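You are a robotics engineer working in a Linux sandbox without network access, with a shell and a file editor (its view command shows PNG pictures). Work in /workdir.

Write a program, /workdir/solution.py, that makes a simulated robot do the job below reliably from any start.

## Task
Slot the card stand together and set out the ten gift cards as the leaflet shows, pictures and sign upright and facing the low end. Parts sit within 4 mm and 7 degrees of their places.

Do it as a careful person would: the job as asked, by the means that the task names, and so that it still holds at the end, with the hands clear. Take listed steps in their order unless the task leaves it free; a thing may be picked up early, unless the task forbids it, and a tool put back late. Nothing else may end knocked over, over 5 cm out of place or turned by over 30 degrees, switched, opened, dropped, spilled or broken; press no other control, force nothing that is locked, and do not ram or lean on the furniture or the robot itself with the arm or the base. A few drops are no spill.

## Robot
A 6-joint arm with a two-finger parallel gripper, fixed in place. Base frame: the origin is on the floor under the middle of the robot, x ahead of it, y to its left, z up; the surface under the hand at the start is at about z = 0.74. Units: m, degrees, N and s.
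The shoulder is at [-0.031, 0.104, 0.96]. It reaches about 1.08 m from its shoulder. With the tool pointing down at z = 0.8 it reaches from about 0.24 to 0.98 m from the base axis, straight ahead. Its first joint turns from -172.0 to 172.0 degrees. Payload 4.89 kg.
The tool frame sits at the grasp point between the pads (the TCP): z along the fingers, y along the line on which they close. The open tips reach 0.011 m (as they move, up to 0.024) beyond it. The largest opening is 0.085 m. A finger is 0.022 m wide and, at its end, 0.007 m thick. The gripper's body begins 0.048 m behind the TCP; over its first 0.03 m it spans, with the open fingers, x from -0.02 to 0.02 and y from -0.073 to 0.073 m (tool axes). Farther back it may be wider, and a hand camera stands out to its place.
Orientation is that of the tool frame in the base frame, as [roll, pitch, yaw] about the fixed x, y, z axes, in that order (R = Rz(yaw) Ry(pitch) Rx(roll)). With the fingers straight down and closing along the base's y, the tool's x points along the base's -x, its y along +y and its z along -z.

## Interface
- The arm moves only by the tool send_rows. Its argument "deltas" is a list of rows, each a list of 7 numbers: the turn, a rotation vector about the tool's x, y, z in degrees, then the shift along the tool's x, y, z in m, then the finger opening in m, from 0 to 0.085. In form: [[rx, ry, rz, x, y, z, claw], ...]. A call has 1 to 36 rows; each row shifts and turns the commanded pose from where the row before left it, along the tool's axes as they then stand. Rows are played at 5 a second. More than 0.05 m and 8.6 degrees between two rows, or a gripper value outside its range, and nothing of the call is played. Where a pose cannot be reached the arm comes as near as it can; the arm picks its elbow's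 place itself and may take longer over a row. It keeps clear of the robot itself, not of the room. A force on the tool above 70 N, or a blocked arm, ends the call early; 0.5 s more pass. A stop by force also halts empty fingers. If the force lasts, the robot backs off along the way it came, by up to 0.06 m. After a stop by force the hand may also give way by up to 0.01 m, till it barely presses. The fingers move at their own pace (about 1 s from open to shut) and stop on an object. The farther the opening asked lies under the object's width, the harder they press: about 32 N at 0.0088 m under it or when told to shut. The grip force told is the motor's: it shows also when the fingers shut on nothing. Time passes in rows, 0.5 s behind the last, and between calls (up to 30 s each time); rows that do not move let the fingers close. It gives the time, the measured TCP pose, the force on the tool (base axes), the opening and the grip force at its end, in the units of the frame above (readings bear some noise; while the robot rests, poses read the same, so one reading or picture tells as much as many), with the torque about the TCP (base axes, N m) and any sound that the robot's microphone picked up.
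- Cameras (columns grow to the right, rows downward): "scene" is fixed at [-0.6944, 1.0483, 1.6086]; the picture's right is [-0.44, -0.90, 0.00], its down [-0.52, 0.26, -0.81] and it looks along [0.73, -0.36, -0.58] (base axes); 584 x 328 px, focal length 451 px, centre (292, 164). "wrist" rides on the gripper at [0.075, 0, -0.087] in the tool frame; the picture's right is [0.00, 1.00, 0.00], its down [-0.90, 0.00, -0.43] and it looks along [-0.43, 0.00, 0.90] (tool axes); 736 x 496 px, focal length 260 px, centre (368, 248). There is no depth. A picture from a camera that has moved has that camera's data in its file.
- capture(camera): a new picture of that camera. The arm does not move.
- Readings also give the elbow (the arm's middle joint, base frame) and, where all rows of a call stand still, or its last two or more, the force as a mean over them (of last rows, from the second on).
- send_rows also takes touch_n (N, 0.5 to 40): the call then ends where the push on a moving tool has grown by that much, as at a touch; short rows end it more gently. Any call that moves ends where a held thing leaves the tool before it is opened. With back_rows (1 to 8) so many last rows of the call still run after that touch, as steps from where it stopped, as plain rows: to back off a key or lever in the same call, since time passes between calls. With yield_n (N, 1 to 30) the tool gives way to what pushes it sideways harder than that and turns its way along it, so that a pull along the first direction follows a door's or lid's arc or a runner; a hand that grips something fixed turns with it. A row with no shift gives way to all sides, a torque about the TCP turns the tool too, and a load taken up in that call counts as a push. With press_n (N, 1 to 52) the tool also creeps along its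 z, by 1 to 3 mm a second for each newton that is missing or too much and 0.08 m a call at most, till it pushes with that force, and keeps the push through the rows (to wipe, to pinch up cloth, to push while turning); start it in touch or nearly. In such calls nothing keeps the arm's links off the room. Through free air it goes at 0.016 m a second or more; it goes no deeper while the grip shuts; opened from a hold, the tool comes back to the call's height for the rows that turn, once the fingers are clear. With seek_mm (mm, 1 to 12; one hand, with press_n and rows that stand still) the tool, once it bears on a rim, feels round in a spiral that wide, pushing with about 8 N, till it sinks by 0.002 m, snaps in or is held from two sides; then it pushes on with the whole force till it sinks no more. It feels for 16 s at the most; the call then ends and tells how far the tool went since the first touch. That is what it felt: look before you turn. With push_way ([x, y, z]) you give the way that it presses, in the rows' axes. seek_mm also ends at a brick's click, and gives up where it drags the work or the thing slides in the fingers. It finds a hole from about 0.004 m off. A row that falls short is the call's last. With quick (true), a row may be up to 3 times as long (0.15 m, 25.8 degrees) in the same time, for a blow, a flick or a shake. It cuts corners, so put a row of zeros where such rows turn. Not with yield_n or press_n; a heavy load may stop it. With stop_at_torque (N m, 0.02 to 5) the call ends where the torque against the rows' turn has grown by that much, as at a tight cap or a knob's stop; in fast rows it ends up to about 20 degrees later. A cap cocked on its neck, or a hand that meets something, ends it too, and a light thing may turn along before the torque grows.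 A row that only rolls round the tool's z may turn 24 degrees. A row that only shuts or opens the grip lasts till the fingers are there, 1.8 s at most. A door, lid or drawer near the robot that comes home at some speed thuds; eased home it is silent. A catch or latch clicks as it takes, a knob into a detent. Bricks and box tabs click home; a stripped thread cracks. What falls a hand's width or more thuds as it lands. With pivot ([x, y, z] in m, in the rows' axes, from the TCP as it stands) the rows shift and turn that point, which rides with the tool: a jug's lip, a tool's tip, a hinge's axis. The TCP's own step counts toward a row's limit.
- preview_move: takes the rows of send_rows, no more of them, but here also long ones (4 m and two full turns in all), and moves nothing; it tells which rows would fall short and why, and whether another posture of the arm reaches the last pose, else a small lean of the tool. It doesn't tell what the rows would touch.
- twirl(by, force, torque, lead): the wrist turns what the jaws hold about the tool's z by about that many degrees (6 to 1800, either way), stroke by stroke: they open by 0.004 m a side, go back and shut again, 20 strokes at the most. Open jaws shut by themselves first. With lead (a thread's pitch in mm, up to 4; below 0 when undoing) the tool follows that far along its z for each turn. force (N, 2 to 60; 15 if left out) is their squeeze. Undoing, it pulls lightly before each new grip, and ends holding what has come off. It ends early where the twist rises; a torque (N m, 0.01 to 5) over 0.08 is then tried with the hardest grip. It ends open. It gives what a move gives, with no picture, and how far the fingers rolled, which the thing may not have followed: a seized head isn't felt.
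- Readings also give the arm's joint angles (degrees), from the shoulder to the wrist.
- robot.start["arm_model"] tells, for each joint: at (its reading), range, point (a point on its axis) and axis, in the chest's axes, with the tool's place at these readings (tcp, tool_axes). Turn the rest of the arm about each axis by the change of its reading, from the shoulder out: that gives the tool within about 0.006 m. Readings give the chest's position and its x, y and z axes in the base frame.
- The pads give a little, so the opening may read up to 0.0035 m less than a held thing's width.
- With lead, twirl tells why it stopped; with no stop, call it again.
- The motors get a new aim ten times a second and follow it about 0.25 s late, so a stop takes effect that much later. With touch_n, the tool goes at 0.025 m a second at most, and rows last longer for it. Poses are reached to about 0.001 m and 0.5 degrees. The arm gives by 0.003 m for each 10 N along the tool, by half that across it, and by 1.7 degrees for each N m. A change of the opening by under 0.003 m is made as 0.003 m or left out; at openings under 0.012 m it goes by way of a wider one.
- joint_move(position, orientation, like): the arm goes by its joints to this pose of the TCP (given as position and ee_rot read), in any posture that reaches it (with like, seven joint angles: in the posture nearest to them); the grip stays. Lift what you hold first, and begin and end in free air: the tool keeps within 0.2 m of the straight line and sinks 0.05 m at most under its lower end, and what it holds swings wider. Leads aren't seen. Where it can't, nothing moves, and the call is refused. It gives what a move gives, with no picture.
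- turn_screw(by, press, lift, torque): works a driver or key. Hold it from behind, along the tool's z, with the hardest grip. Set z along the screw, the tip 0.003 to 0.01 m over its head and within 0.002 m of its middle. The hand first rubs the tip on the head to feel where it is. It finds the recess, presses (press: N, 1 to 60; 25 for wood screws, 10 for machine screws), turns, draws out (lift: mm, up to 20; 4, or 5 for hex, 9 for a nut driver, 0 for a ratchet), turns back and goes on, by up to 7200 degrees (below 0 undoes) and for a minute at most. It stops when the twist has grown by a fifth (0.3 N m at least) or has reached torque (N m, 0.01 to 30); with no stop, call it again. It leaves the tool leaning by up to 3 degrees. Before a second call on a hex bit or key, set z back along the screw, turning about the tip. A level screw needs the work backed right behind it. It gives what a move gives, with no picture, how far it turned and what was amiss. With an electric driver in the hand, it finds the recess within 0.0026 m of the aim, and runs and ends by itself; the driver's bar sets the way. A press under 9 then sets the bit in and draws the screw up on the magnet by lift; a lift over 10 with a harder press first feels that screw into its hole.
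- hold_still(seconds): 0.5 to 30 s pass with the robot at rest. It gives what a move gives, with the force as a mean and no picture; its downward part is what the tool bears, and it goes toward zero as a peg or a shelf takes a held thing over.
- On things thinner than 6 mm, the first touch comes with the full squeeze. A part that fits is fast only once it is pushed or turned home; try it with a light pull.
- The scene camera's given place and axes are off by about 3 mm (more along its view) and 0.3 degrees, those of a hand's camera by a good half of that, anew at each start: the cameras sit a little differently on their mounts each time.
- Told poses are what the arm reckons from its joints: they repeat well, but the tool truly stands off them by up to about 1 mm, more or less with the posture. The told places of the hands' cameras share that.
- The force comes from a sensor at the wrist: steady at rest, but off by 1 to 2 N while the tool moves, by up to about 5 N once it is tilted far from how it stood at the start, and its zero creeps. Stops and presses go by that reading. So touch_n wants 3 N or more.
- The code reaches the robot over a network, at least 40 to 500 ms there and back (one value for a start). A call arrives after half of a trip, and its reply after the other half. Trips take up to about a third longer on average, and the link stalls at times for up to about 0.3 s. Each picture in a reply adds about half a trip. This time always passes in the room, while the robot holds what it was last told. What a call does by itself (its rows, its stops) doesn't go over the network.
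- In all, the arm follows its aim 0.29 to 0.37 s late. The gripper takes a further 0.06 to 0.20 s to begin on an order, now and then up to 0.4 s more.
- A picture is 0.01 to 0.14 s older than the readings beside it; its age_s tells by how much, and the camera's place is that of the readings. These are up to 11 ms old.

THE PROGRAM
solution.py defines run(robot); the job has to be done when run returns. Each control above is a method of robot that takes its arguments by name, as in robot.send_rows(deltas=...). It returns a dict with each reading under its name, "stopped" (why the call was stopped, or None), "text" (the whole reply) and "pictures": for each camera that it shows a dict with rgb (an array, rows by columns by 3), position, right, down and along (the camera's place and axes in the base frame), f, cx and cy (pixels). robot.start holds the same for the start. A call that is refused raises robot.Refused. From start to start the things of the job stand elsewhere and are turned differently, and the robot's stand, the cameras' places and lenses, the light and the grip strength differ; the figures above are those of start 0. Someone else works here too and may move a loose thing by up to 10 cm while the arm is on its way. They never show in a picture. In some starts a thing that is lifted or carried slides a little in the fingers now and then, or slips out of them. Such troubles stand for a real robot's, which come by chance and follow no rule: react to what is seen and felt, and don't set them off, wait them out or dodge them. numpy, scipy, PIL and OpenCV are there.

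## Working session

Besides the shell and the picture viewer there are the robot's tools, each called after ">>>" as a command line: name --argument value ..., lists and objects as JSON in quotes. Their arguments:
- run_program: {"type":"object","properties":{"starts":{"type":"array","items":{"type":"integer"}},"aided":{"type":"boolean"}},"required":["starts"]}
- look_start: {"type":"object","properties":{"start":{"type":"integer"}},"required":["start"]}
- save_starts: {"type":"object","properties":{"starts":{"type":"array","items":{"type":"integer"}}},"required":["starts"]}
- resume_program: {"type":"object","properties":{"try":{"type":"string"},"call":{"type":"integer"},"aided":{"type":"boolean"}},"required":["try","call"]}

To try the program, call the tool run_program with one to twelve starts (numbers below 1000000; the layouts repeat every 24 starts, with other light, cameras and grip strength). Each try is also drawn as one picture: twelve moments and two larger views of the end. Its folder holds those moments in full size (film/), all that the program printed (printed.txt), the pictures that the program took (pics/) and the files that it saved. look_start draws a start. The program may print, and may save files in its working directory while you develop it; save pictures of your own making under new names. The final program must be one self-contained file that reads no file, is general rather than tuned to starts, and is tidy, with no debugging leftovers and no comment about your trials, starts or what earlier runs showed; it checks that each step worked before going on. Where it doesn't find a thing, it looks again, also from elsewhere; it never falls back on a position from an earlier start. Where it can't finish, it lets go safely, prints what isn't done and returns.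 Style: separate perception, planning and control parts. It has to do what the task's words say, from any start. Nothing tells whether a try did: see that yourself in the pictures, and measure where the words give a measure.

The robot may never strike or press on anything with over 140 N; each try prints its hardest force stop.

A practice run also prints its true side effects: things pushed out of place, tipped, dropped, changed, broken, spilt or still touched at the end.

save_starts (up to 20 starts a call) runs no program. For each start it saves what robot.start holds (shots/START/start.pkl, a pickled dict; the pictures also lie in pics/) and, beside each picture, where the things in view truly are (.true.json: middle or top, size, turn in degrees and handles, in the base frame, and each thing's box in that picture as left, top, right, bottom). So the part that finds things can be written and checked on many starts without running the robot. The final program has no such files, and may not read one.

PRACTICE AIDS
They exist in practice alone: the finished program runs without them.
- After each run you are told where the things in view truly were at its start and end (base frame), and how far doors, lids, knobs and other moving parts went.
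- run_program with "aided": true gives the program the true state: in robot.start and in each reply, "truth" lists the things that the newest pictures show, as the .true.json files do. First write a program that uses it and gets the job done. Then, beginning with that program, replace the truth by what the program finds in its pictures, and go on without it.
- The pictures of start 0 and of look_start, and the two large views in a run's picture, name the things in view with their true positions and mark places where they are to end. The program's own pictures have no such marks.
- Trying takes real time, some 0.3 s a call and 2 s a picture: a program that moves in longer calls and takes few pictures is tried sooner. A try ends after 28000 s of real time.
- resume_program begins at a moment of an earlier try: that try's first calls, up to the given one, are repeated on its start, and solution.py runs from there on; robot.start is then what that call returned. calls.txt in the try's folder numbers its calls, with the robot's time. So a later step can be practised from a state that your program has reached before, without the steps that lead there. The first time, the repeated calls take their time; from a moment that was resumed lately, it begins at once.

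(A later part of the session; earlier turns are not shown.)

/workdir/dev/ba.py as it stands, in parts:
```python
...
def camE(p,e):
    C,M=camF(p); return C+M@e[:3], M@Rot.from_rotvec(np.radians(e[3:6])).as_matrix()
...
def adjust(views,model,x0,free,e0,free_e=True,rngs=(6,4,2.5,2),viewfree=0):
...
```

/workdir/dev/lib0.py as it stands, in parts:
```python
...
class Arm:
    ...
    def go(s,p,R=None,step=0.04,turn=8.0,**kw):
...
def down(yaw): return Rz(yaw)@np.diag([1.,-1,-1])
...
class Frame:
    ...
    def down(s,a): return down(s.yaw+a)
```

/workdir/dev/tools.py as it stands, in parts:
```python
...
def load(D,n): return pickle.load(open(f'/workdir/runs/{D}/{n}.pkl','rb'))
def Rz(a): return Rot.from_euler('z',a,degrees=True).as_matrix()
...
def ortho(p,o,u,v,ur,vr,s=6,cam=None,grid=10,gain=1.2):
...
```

```bash
cd /workdir; head -12 runs/006_start6/printed.txt; cd dev; python3 -c "
from tools import *
D='006_start6'; out=[]
for n in ('gy85','gy24','gy0'):
    p=load(D,n); C=p['R'].T@(p['position']-p['tcp'])*1000; M=p['R'].T@np.stack([p['right'],p['down'],p['along']],1)
    out.append(ortho(p,(0,0,0),(0,1,0),(0,0,-1),(-20,100),(-35,125),5,cam=(C,M),gain=2.2))
cv2.imwrite('../view/a.png',np.hstack(out))
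"
```

```text
go err mm [ 0.2 -0.6 -0.3] deg [ 0.   0.2 -0.1] j [52.0, 31.9, 0.0, 82.1, 113.8, 90.0, 6.9] t 2.2 F [-0.1, -0.1, 0.5]
arr [240.63 189.72 919.7 ] [-180.0, -0.2, -134.9] [-0.1, -0.1, 0.5] [-0.01, -0.01, 0.01] 2.2
zero [240.35 189.43 919.9 ] [-179.9, 0.0, -134.9] [-0.1, -0.2, 0.6] [0.01, 0.0, 0.01] 3.2
zero [240.42 189.5  919.9 ] [-179.9, 0.0, -134.9] [-0.2, -0.1, 0.6] [0.0, -0.02, 0.0] 4.2
zero [240.42 189.5  919.9 ] [-179.9, 0.0, -134.9] [-0.2, 0.0, 0.6] [-0.01, -0.02, 0.01] 5.3
y0.0003 [239.14 190.07 919.7 ] [-179.9, 0.0, -134.9] [-0.5, -0.5, 0.6] [0.05, -0.06, 0.01] 6.3
y0.0003 [239.21 190.14 919.7 ] [-179.9, 0.0, -134.9] [-0.6, -0.3, 0.6] [0.04, -0.08, 0.02] 7.3
y0.0003 [239.21 190.14 919.7 ] [-179.9, 0.0, -134.9] [-0.5, -0.4, 0.6] [0.05, -0.07, 0.02] 8.4
y-0.0003 [239.21 190.14 919.7 ] [-179.9, 0.0, -134.9] [-0.5, -0.4, 0.5] [0.04, -0.07, 0.01] 9.4
y-0.0003 [239.21 190.14 919.7 ] [-179.9, 0.0, -134.9] [-0.7, -0.3, 0.5] [0.03, -0.1, 0.01] 10.4
y-0.0003 [239.14 190.07 919.7 ] [-179.9, 0.0, -134.9] [-0.6, -0.4, 0.6] [0.04, -0.08, 0.01] 11.4
y0.001 [239.21 190.14 919.7 ] [-179.9, 0.0, -134.9] [-0.6, -0.5, 0.6] [0.05, -0.08, 0.02] 12.5
```

View /workdir/view/a.png

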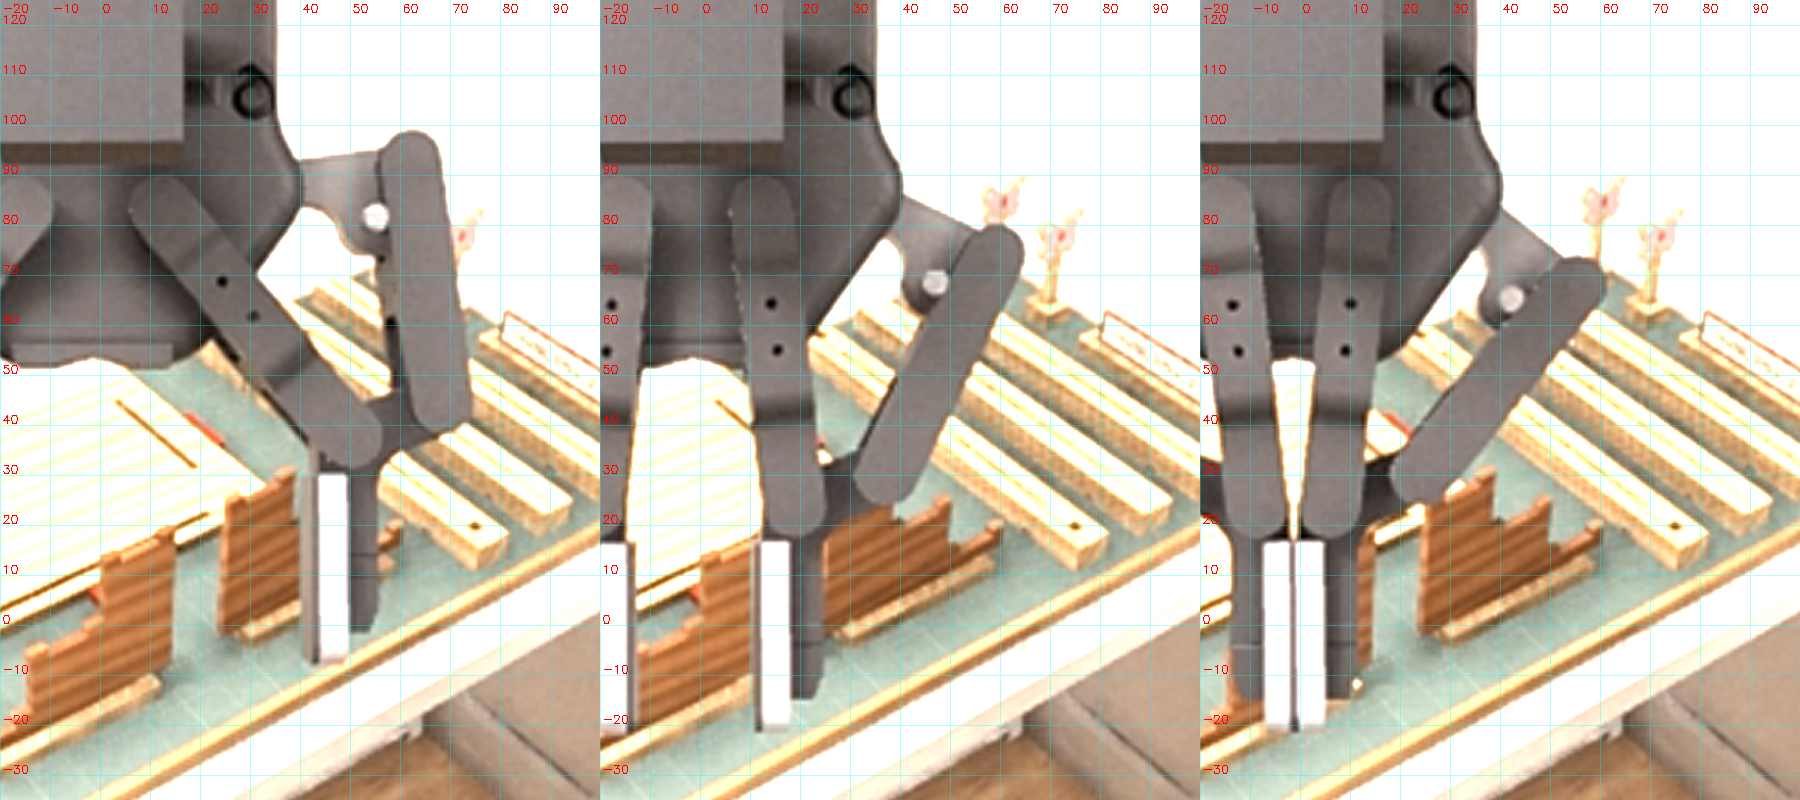

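```bash
cd /workdir; cat dev/lib0.py > solution.py; cat >> solution.py <<'E'
def run(robot):
    a=Arm(robot); F=Frame((0.07,0.656),-45)
    a.go(F.p(240,190,920),F.down(-90))
    log=[];cum=np.zeros(6)
    def mv(tag,d,n=1,**kw):
        nonlocal cum
        d=np.array(d,float); r=robot.send_rows(deltas=[[*(d[:3]/n),*(d[3:]/1000/n),0.085]]*n,**kw); cum=cum+d
        log.append((tag,cum.copy(),r['position'],r['ee_rot'],r['joint angles'],r['wrist_force'],r['clock']))
    mv('0',np.zeros(6))
    for ax,st in ((4,0.15),(3,0.15),(5,0.15),(2,0.06)):
        for sg in (1,-1):
            for i in range(30): mv(f'small{ax}',np.eye(6)[ax]*st*sg)
    for i in range(10):
        mv('up',[0,0,0,0,0,-10]); mv('dn',[0,0,0,0,0,10])
    for i in range(20): mv('desc',[0,0,0,0,0,2])
    for i in range(10):
        mv('up2',[0,0,0,0,0.15,-10],2); mv('dn2',[0,0,0,0,0,10],5)
    for i in range(5):
        mv('up3',[0,0,0,0,0,-10],2); mv('dn3',[0,0,0,0,0,10],5,touch_n=5)
    pickle.dump((log,robot.start['arm_model']),open('log.pkl','wb'))
E
```

```text
(no output)
```

>>> run_program --starts '[6]'

```text
start 6: the program ran to its end; ended at 337 s after 312 calls; force stops 0; side effects: none; picture: runs/007_start6/film.png
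truly, at the start (base frame, m): stepped side middle [0.185, 0.564, 0.814], turned -135.0 degrees; stepped side middle [0.31, 0.44, 0.814], turned 45.0 degrees; three slot rail middle [0.503, 0.395, 0.765], turned 45.0 degrees; four slot rail middle [0.542, 0.356, 0.765], turned 45.0 degrees; socket rail middle [0.463, 0.435, 0.765], turned 45.0 degrees; pink gift card middle [0.131, 0.859, 0.802], turned -45.0 degrees; green gift card middle [0.114, 0.7, 0.802], turned -45.0 degrees; yellow gift card middle [0.174, 0.903, 0.802], turned -45.0 degrees; blue gift card middle [0.07, 0.656, 0.802], turned -45.0 degrees; purple gift card middle [0.087, 0.815, 0.802], turned -45.0 degrees; orange gift card middle [0.245, 0.832, 0.802], turned -45.0 degrees; teal gift card middle [-0.001, 0.727, 0.802], turned -45.0 degrees; red gift card middle [0.201, 0.788, 0.802], turned -45.0 degrees; black gift card middle [0.043, 0.771, 0.802], turned -45.0 degrees; white gift card middle [0.157, 0.744, 0.802], turned -45.0 degrees; stand sign middle [0.54, 0.271, 0.775], turned -135.0 degrees
truly, at the end (base frame, m): stepped side middle [0.185, 0.564, 0.814], turned -135.0 degrees; stepped side middle [0.31, 0.44, 0.814], turned 45.0 degrees; three slot rail middle [0.503, 0.395, 0.765], turned 45.0 degrees; four slot rail middle [0.542, 0.356, 0.765], turned 45.0 degrees; socket rail middle [0.463, 0.435, 0.765], turned 45.0 degrees; pink gift card middle [0.131, 0.859, 0.802], turned -45.0 degrees; green gift card middle [0.114, 0.7, 0.802], turned -45.0 degrees; yellow gift card middle [0.174, 0.903, 0.802], turned -45.0 degrees; blue gift card middle [0.07, 0.656, 0.802], turned -45.0 degrees; purple gift card middle [0.087, 0.815, 0.802], turned -45.0 degrees; orange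 gift card middle [0.245, 0.832, 0.802], turned -45.0 degrees; teal gift card middle [-0.001, 0.727, 0.802], turned -45.0 degrees; red gift card middle [0.201, 0.788, 0.802], turned -45.0 degrees; black gift card middle [0.043, 0.771, 0.802], turned -45.0 degrees; white gift card middle [0.157, 0.744, 0.802], turned -45.0 degrees; stand sign middle [0.54, 0.271, 0.775], turned -135.0 degrees
go err mm [ 0.3 -0.2  0.1] deg [0.  0.  0.2] j [52.0, 31.8, 0.0, 82.1, 114.0, 90.0, 7.2] t 2.2 F [0.1, 0.2, 0.6]
```

```bash
cd /workdir/dev; python3 -c "import matplotlib" ; cat > plot.py <<'E'
import cv2,numpy as np
def plot(series,W=1800,H=200,marks=None):
    out=[]
    for name,ys in series:
        im=np.full((H,W,3),255,np.uint8); ys=np.atleast_2d(np.array(ys,float)); lo,hi=np.nanmin(ys),np.nanmax(ys)+1e-9
        if lo<0<hi: y0=int(H-10-(0-lo)/(hi-lo)*(H-20)); cv2.line(im,(0,y0),(W,y0),(200,200,200))
        for m in marks or []: x=int(60+m/(ys.shape[1]-1)*(W-70)); cv2.line(im,(x,0),(x,H),(220,220,220))
        for y,c in zip(ys,[(255,0,0),(0,0,255),(0,150,0),(0,0,0),(200,0,200),(0,180,180)]):
            P=np.c_[60+np.arange(len(y))/(len(y)-1)*(W-70),H-10-(y-lo)/(hi-lo)*(H-20)].astype(np.int32)
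            cv2.polylines(im,[P],False,c,1,cv2.LINE_AA)
            for q in P: cv2.circle(im,tuple(map(int,q)),2,c,-1)
        cv2.putText(im,f'{hi:.2f} {name}',(2,14),0,.5,(0,0,0));cv2.putText(im,f'{lo:.2f}',(2,H-4),0,.5,(0,0,0)); im[-1]=0; out.append(im)
    cv2.imwrite('/workdir/view/a.png',np.vstack(out))
E
python3 -c "
from tools import *; from plot import plot
import glob
log,am=pickle.load(open(sorted(glob.glob('../runs/*/log.pkl'))[-1],'rb'))
R=Rz(-135)@np.diag([1,-1,-1.]); p0=np.array([0.07,0.656,0])+Rz(-45)@np.array([.24,.19,.92])
cum=np.array([l[1] for l in log]); P=np.array([R.T@(np.array(l[2])-p0)*1000 for l in log]); A=np.array([np.degrees(Rot.from_matrix(R.T@Rot.from_euler('xyz',l[3],degrees=True).as_matrix()).as_rotvec()) for l in log])
m=[i for i in range(1,len(log)) if log[i][0][:2]!=log[i-1][0][:2] and log[i][0][:2] not in('up','dn') or log[i][0][:5]=='small' and log[i][0]!=log[i-1][0]]
plot([('x',[cum[:,3],P[:,0]]),('y',[cum[:,4],P[:,1]]),('z err',[P[:,2]-cum[:,5]]),('rz',[cum[:,2],A[:,2]]),('rx ry',[A[:,0],A[:,1]])],marks=[61,121,181,241,261,281,301])
"
```

```text
Traceback (most recent call last):
  File "<string>", line 1, in <module>
    import matplotlib
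ModuleNotFoundError: No module named 'matplotlib'
```

View /workdir/view/a.png

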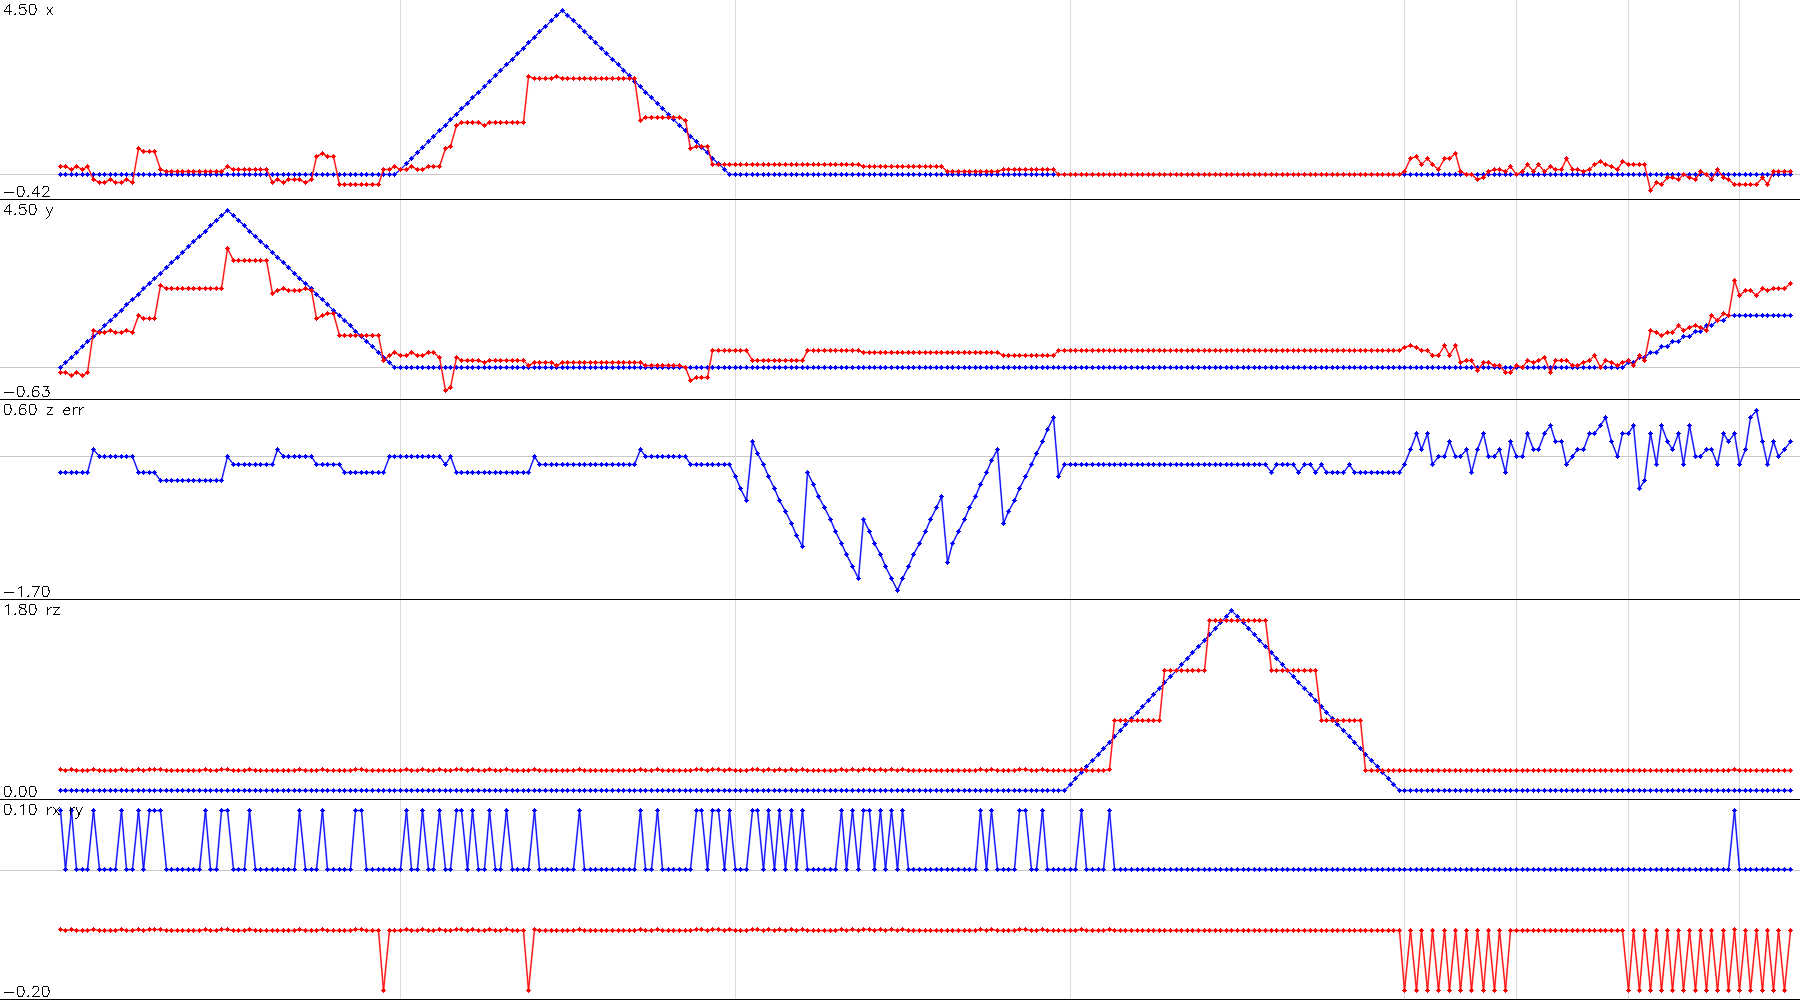

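```bash
cd /workdir/dev; python3 -c "
from tools import *
import glob
log,am=pickle.load(open(sorted(glob.glob('../runs/*/log.pkl'))[-1],'rb'))
R=Rz(-135)@np.diag([1,-1,-1.]); p0=np.array([0.07,0.656,0])+Rz(-45)@np.array([.24,.19,.92])
prev=None
for i,l in enumerate(log):
    P=np.array(l[2])*1000
    if prev is None or np.abs(P-prev).max()>0.25:
        if i<185 or 240<i<250 or i>278: print(i,l[0],((p0*1000+R@l[1][3:])).round(2),P.round(1),l[3])
        prev=P
"
```

```text
0 0 [374.06 620.64 920.  ] [374.  620.4 920.2] [-179.9, 0.1, -135.2]
6 small4 [373.42 621.28 920.  ] [373.4 621.5 919.9] [-179.9, 0.1, -135.2]
14 small4 [372.57 622.13 920.  ] [372.5 621.2 920.2] [-179.9, 0.1, -135.2]
18 small4 [372.15 622.55 920.  ] [372.3 622.2 920.3] [-179.9, 0.1, -135.2]
30 small4 [370.87 623.83 920.  ] [371.5 622.9 920. ] [-179.9, 0.1, -135.2]
31 small4 [370.98 623.72 920.  ] [371.8 622.7 920.1] [-180.0, 0.1, -135.2]
38 small4 [371.72 622.98 920.  ] [372.7 622.3 920.1] [-180.0, 0.1, -135.2]
46 small4 [372.57 622.13 920.  ] [372.7 621.3 920.1] [-180.0, 0.1, -135.2]
50 small4 [373.   621.71 920.  ] [373.6 621.5 920.1] [-180.0, 0.1, -135.2]
58 small4 [373.84 620.86 920.  ] [373.8 620.7 920.2] [180.0, 0.2, -135.2]
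69 small3 [373.1  619.69 920.  ] [374.  619.7 920.1] [180.0, 0.1, -135.2]
71 small3 [372.89 619.48 920.  ] [372.9 619.9 920.2] [-179.9, 0.1, -135.2]
84 small3 [371.51 618.1  920.  ] [372.1 618.8 920.2] [180.0, 0.2, -135.2]
104 small3 [372.36 618.95 920.  ] [372.9 619.7 919.9] [-179.9, 0.1, -135.2]
113 small3 [373.31 619.9  920.  ] [373.8 619.9 920.1] [180.0, 0.1, -135.2]
117 small3 [373.74 620.33 920.  ] [373.5 620.8 920.1] [-179.9, 0.1, -135.2]
124 small5 [374.06 620.64 919.4 ] [373.7 620.6 919.2] [-179.9, 0.1, -135.2]
134 small5 [374.06 620.64 917.9 ] [373.5 620.8 918.1] [180.0, 0.1, -135.2]
144 small5 [374.06 620.64 916.4 ] [373.6 620.8 917.2] [-179.9, 0.1, -135.2]
159 small5 [374.06 620.64 916.85] [373.7 620.9 918.2] [180.0, 0.1, -135.2]
169 small5 [374.06 620.64 918.35] [373.7 620.8 919.2] [180.0, 0.1, -135.2]
179 small5 [374.06 620.64 919.85] [373.7 621.  920.1] [180.0, 0.1, -135.2]
241 up [374.06 620.64 930.  ] [373.6 621.  930.1] [180.0, 0.2, -135.2]
242 dn [374.06 620.64 920.  ] [373.3 620.8 919.9] [180.0, 0.1, -135.2]
243 up [374.06 620.64 930.  ] [373.3 620.7 929.7] [180.0, 0.2, -135.2]
244 dn [374.06 620.64 920.  ] [373.5 620.8 919.9] [180.0, 0.1, -135.2]
245 up [374.06 620.64 930.  ] [373.4 620.7 929.7] [180.0, 0.2, -135.2]
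246 dn [374.06 620.64 920.  ] [373.6 620.7 920.1] [180.0, 0.1, -135.2]
247 up [374.06 620.64 930.  ] [373.7 620.8 930. ] [180.0, 0.2, -135.2]
248 dn [374.06 620.64 920.  ] [373.3 620.8 920. ] [180.0, 0.1, -135.2]
249 up [374.06 620.64 930.  ] [373.5 620.6 929.8] [180.0, 0.2, -135.2]
279 desc [374.06 620.64 882.  ] [373.9 620.6 882. ] [180.0, 0.1, -135.2]
280 desc [374.06 620.64 880.  ] [373.7 620.5 879.7] [180.0, 0.1, -135.2]
281 up2 [373.95 620.75 890.  ] [373.7 620.6 889.7] [180.0, 0.2, -135.2]
282 dn2 [373.95 620.75 880.  ] [373.8 620.5 879.6] [180.0, 0.1, -135.2]
283 up2 [373.84 620.86 890.  ] [373.6 620.7 890.4] [180.0, 0.2, -135.2]
284 dn2 [373.84 620.86 880.  ] [373.7 620.6 880.3] [180.0, 0.1, -135.2]
285 up2 [373.74 620.96 890.  ] [373.6 621.7 889.7] [180.0, 0.2, -135.2]
286 dn2 [373.74 620.96 880.  ] [373.5 621.5 880.1] [180.0, 0.1, -135.2]
287 up2 [373.63 621.07 890.  ] [373.6 621.5 889.6] [180.0, 0.2, -135.2]
288 dn2 [373.63 621.07 880.  ] [373.4 621.4 879.8] [180.0, 0.1, -135.2]
289 up2 [373.53 621.17 890.  ] [373.4 621.4 889.9] [180.0, 0.2, -135.2]
290 dn2 [373.53 621.17 880.  ] [373.3 621.6 879.7] [180.0, 0.1, -135.2]
291 up2 [373.42 621.28 890.  ] [373.3 621.4 890.1] [180.0, 0.2, -135.2]
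292 dn2 [373.42 621.28 880.  ] [373.3 621.5 879.6] [180.0, 0.1, -135.2]
293 up2 [373.31 621.39 890.  ] [373.3 621.6 890. ] [180.0, 0.2, -135.2]
294 dn2 [373.31 621.39 880.  ] [373.2 621.4 880. ] [180.0, 0.1, -135.2]
295 up2 [373.21 621.49 890.  ] [373.3 621.4 889.9] [180.0, 0.2, -135.2]
296 dn2 [373.21 621.49 880.  ] [373.1 621.8 879.9] [180.0, 0.1, -135.2]
297 up2 [373.1 621.6 890. ] [373.  621.5 890.1] [180.0, 0.2, -135.2]
298 dn2 [373.1 621.6 880. ] [373.  621.8 879.7] [180.0, 0.1, -135.2]
299 up2 [373.   621.71 890.  ] [373.1 621.8 889.8] [180.0, 0.2, -135.2]
300 dn2 [373.   621.71 880.  ] [372.5 622.6 879.7] [-179.9, 0.1, -135.2]
301 up3 [373.   621.71 890.  ] [372.8 622.3 890.1] [180.0, 0.2, -135.2]
302 dn3 [373.   621.71 880.  ] [372.7 622.4 879.9] [180.0, 0.1, -135.2]
303 up3 [373.   621.71 890.  ] [372.7 622.4 889.5] [180.0, 0.2, -135.2]
304 dn3 [373.   621.71 880.  ] [372.8 622.3 879.4] [180.0, 0.1, -135.2]
305 up3 [373.   621.71 890.  ] [372.5 622.3 889.8] [180.0, 0.2, -135.2]
306 dn3 [373.   621.71 880.  ] [372.7 622.4 880.1] [180.0, 0.1, -135.2]
307 up3 [373.   621.71 890.  ] [372.4 622.2 889.8] [180.0, 0.2, -135.2]
308 dn3 [373.   621.71 880.  ] [372.4 622.2 880. ] [180.0, 0.1, -135.2]
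309 up3 [373.   621.71 890.  ] [372.4 622.2 889.9] [180.0, 0.2, -135.2]
310 dn3 [373.   621.71 880.  ] [372.3 622.3 879.8] [180.0, 0.1, -135.2]
```

```bash
cd /workdir/dev; cat > fit3.py <<'E'
from fit1 import *
D='005_start0'
V=[load(D,f'v{i:02d}') for i in range(18)]
Ms=[]
for i in range(39):
    p=load(D,f'v{i:02d}'); Ms.append(np.r_[p['R'].T@(p['position']-p['tcp'])*1000,Rot.from_matrix(p['R'].T@np.stack([p['right'],p['down'],p['along']],1)).as_euler('xyz',degrees=True)])
print(np.mean(Ms,0).round(3),np.std(Ms,0).round(3))
for gam in (1.6,2.2):
    W=[dict(p,rgb=255*(p['rgb']/255.)**gam) for p in V]
    x,e,dv=adjust(W,model,x0,[k for k in x0 if k!='rz'],np.array([0.287,-0.299,2.137,0.134,-0.02,-0.049]),rngs=(3,2))
E
python3 fit3.py; python3 -c "
from ba import *
D='005_start0'; e=np.array([0.287,-0.299,2.137,0.134,-0.02,-0.049])
def O(n,*a,**k):
    p=load(D,n); return ortho(p,*a,cam=camE(p,e),**k)
r1=np.hstack([O(n,(605.4,y,0),(1,0,0),(0,0,1),(-35,35),(750,870),6,gain=1.3) for n,y in (('v25',245),('v24',191),('v13',245),('v28',185))])
r2=O('v19',(0,0,767),(1,0,0),(0,1,0),(200,640),(-40,40),3.82,grid=10)
r3=O('v25',(0,0,767),(0,1,0),(1,0,0),(100,290),(580,640),8.85,grid=10)
r4=O('v02',(0,0,767),(1,0,0),(0,1,0),(-170,70),(100,160),7,grid=10)
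w=min(r.shape[1] for r in (r1,r3,r4))
cv2.imwrite('../view/a.png',np.vstack([r[:,:w] for r in (r1,r3,r4)]))
"
```

```text
[ 7.4823e+01 -1.2000e-01 -8.7436e+01 -2.5463e+01  8.0000e-03  8.9984e+01] [0.579 0.363 0.264 0.067 0.042 0.024]
median|r| per view [0.11, 0.31, 0.17, 0.15, 0.2, 0.13, 0.31, 0.27, 0.1, 0.17, 0.16, 0.2, 0.17, 0.13, 0.15, 0.11, 0.17, 0.26]
{'bx': 235.59, 'by': 181.21, 'bz': 766.65, 'bl': 250.11, 'bw': 171.98, 'sx': 100.03, 'sy': 10.96, 'sw': 6.77, 'sl': 91.24, 'gy': -73.97, 'gl': 161.34, 'gw': 7.16, 'r1': 435.74, 'r2': 491.75, 'r3': 547.63, 'ry': 122.26, 'rw': 24.19, 'rl': 285.8, 'cp': 68.97, 'cw': 5.39, 'cl': 65.79, 'kx': 126.95, 'kw': 8.59, 'kl': 8.64, 'yaw': -0.05}
e [ 0.446 -0.487  2.394  0.11  -0.059 -0.065]
median|r| per view [0.1, 0.29, 0.15, 0.15, 0.2, 0.14, 0.32, 0.24, 0.09, 0.16, 0.13, 0.2, 0.16, 0.13, 0.14, 0.12, 0.18, 0.24]
{'bx': 235.59, 'by': 181.22, 'bz': 766.66, 'bl': 249.96, 'bw': 171.83, 'sx': 100.03, 'sy': 10.96, 'sw': 6.96, 'sl': 91.42, 'gy': -73.98, 'gl': 161.51, 'gw': 7.28, 'r1': 435.73, 'r2': 491.74, 'r3': 547.61, 'ry': 122.27, 'rw': 24.06, 'rl': 285.71, 'cp': 68.98, 'cw': 5.48, 'cl': 65.92, 'kx': 126.93, 'kw': 8.79, 'kl': 8.8, 'yaw': -0.05}
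e [ 0.441 -0.451  2.395  0.116 -0.058 -0.066]
```

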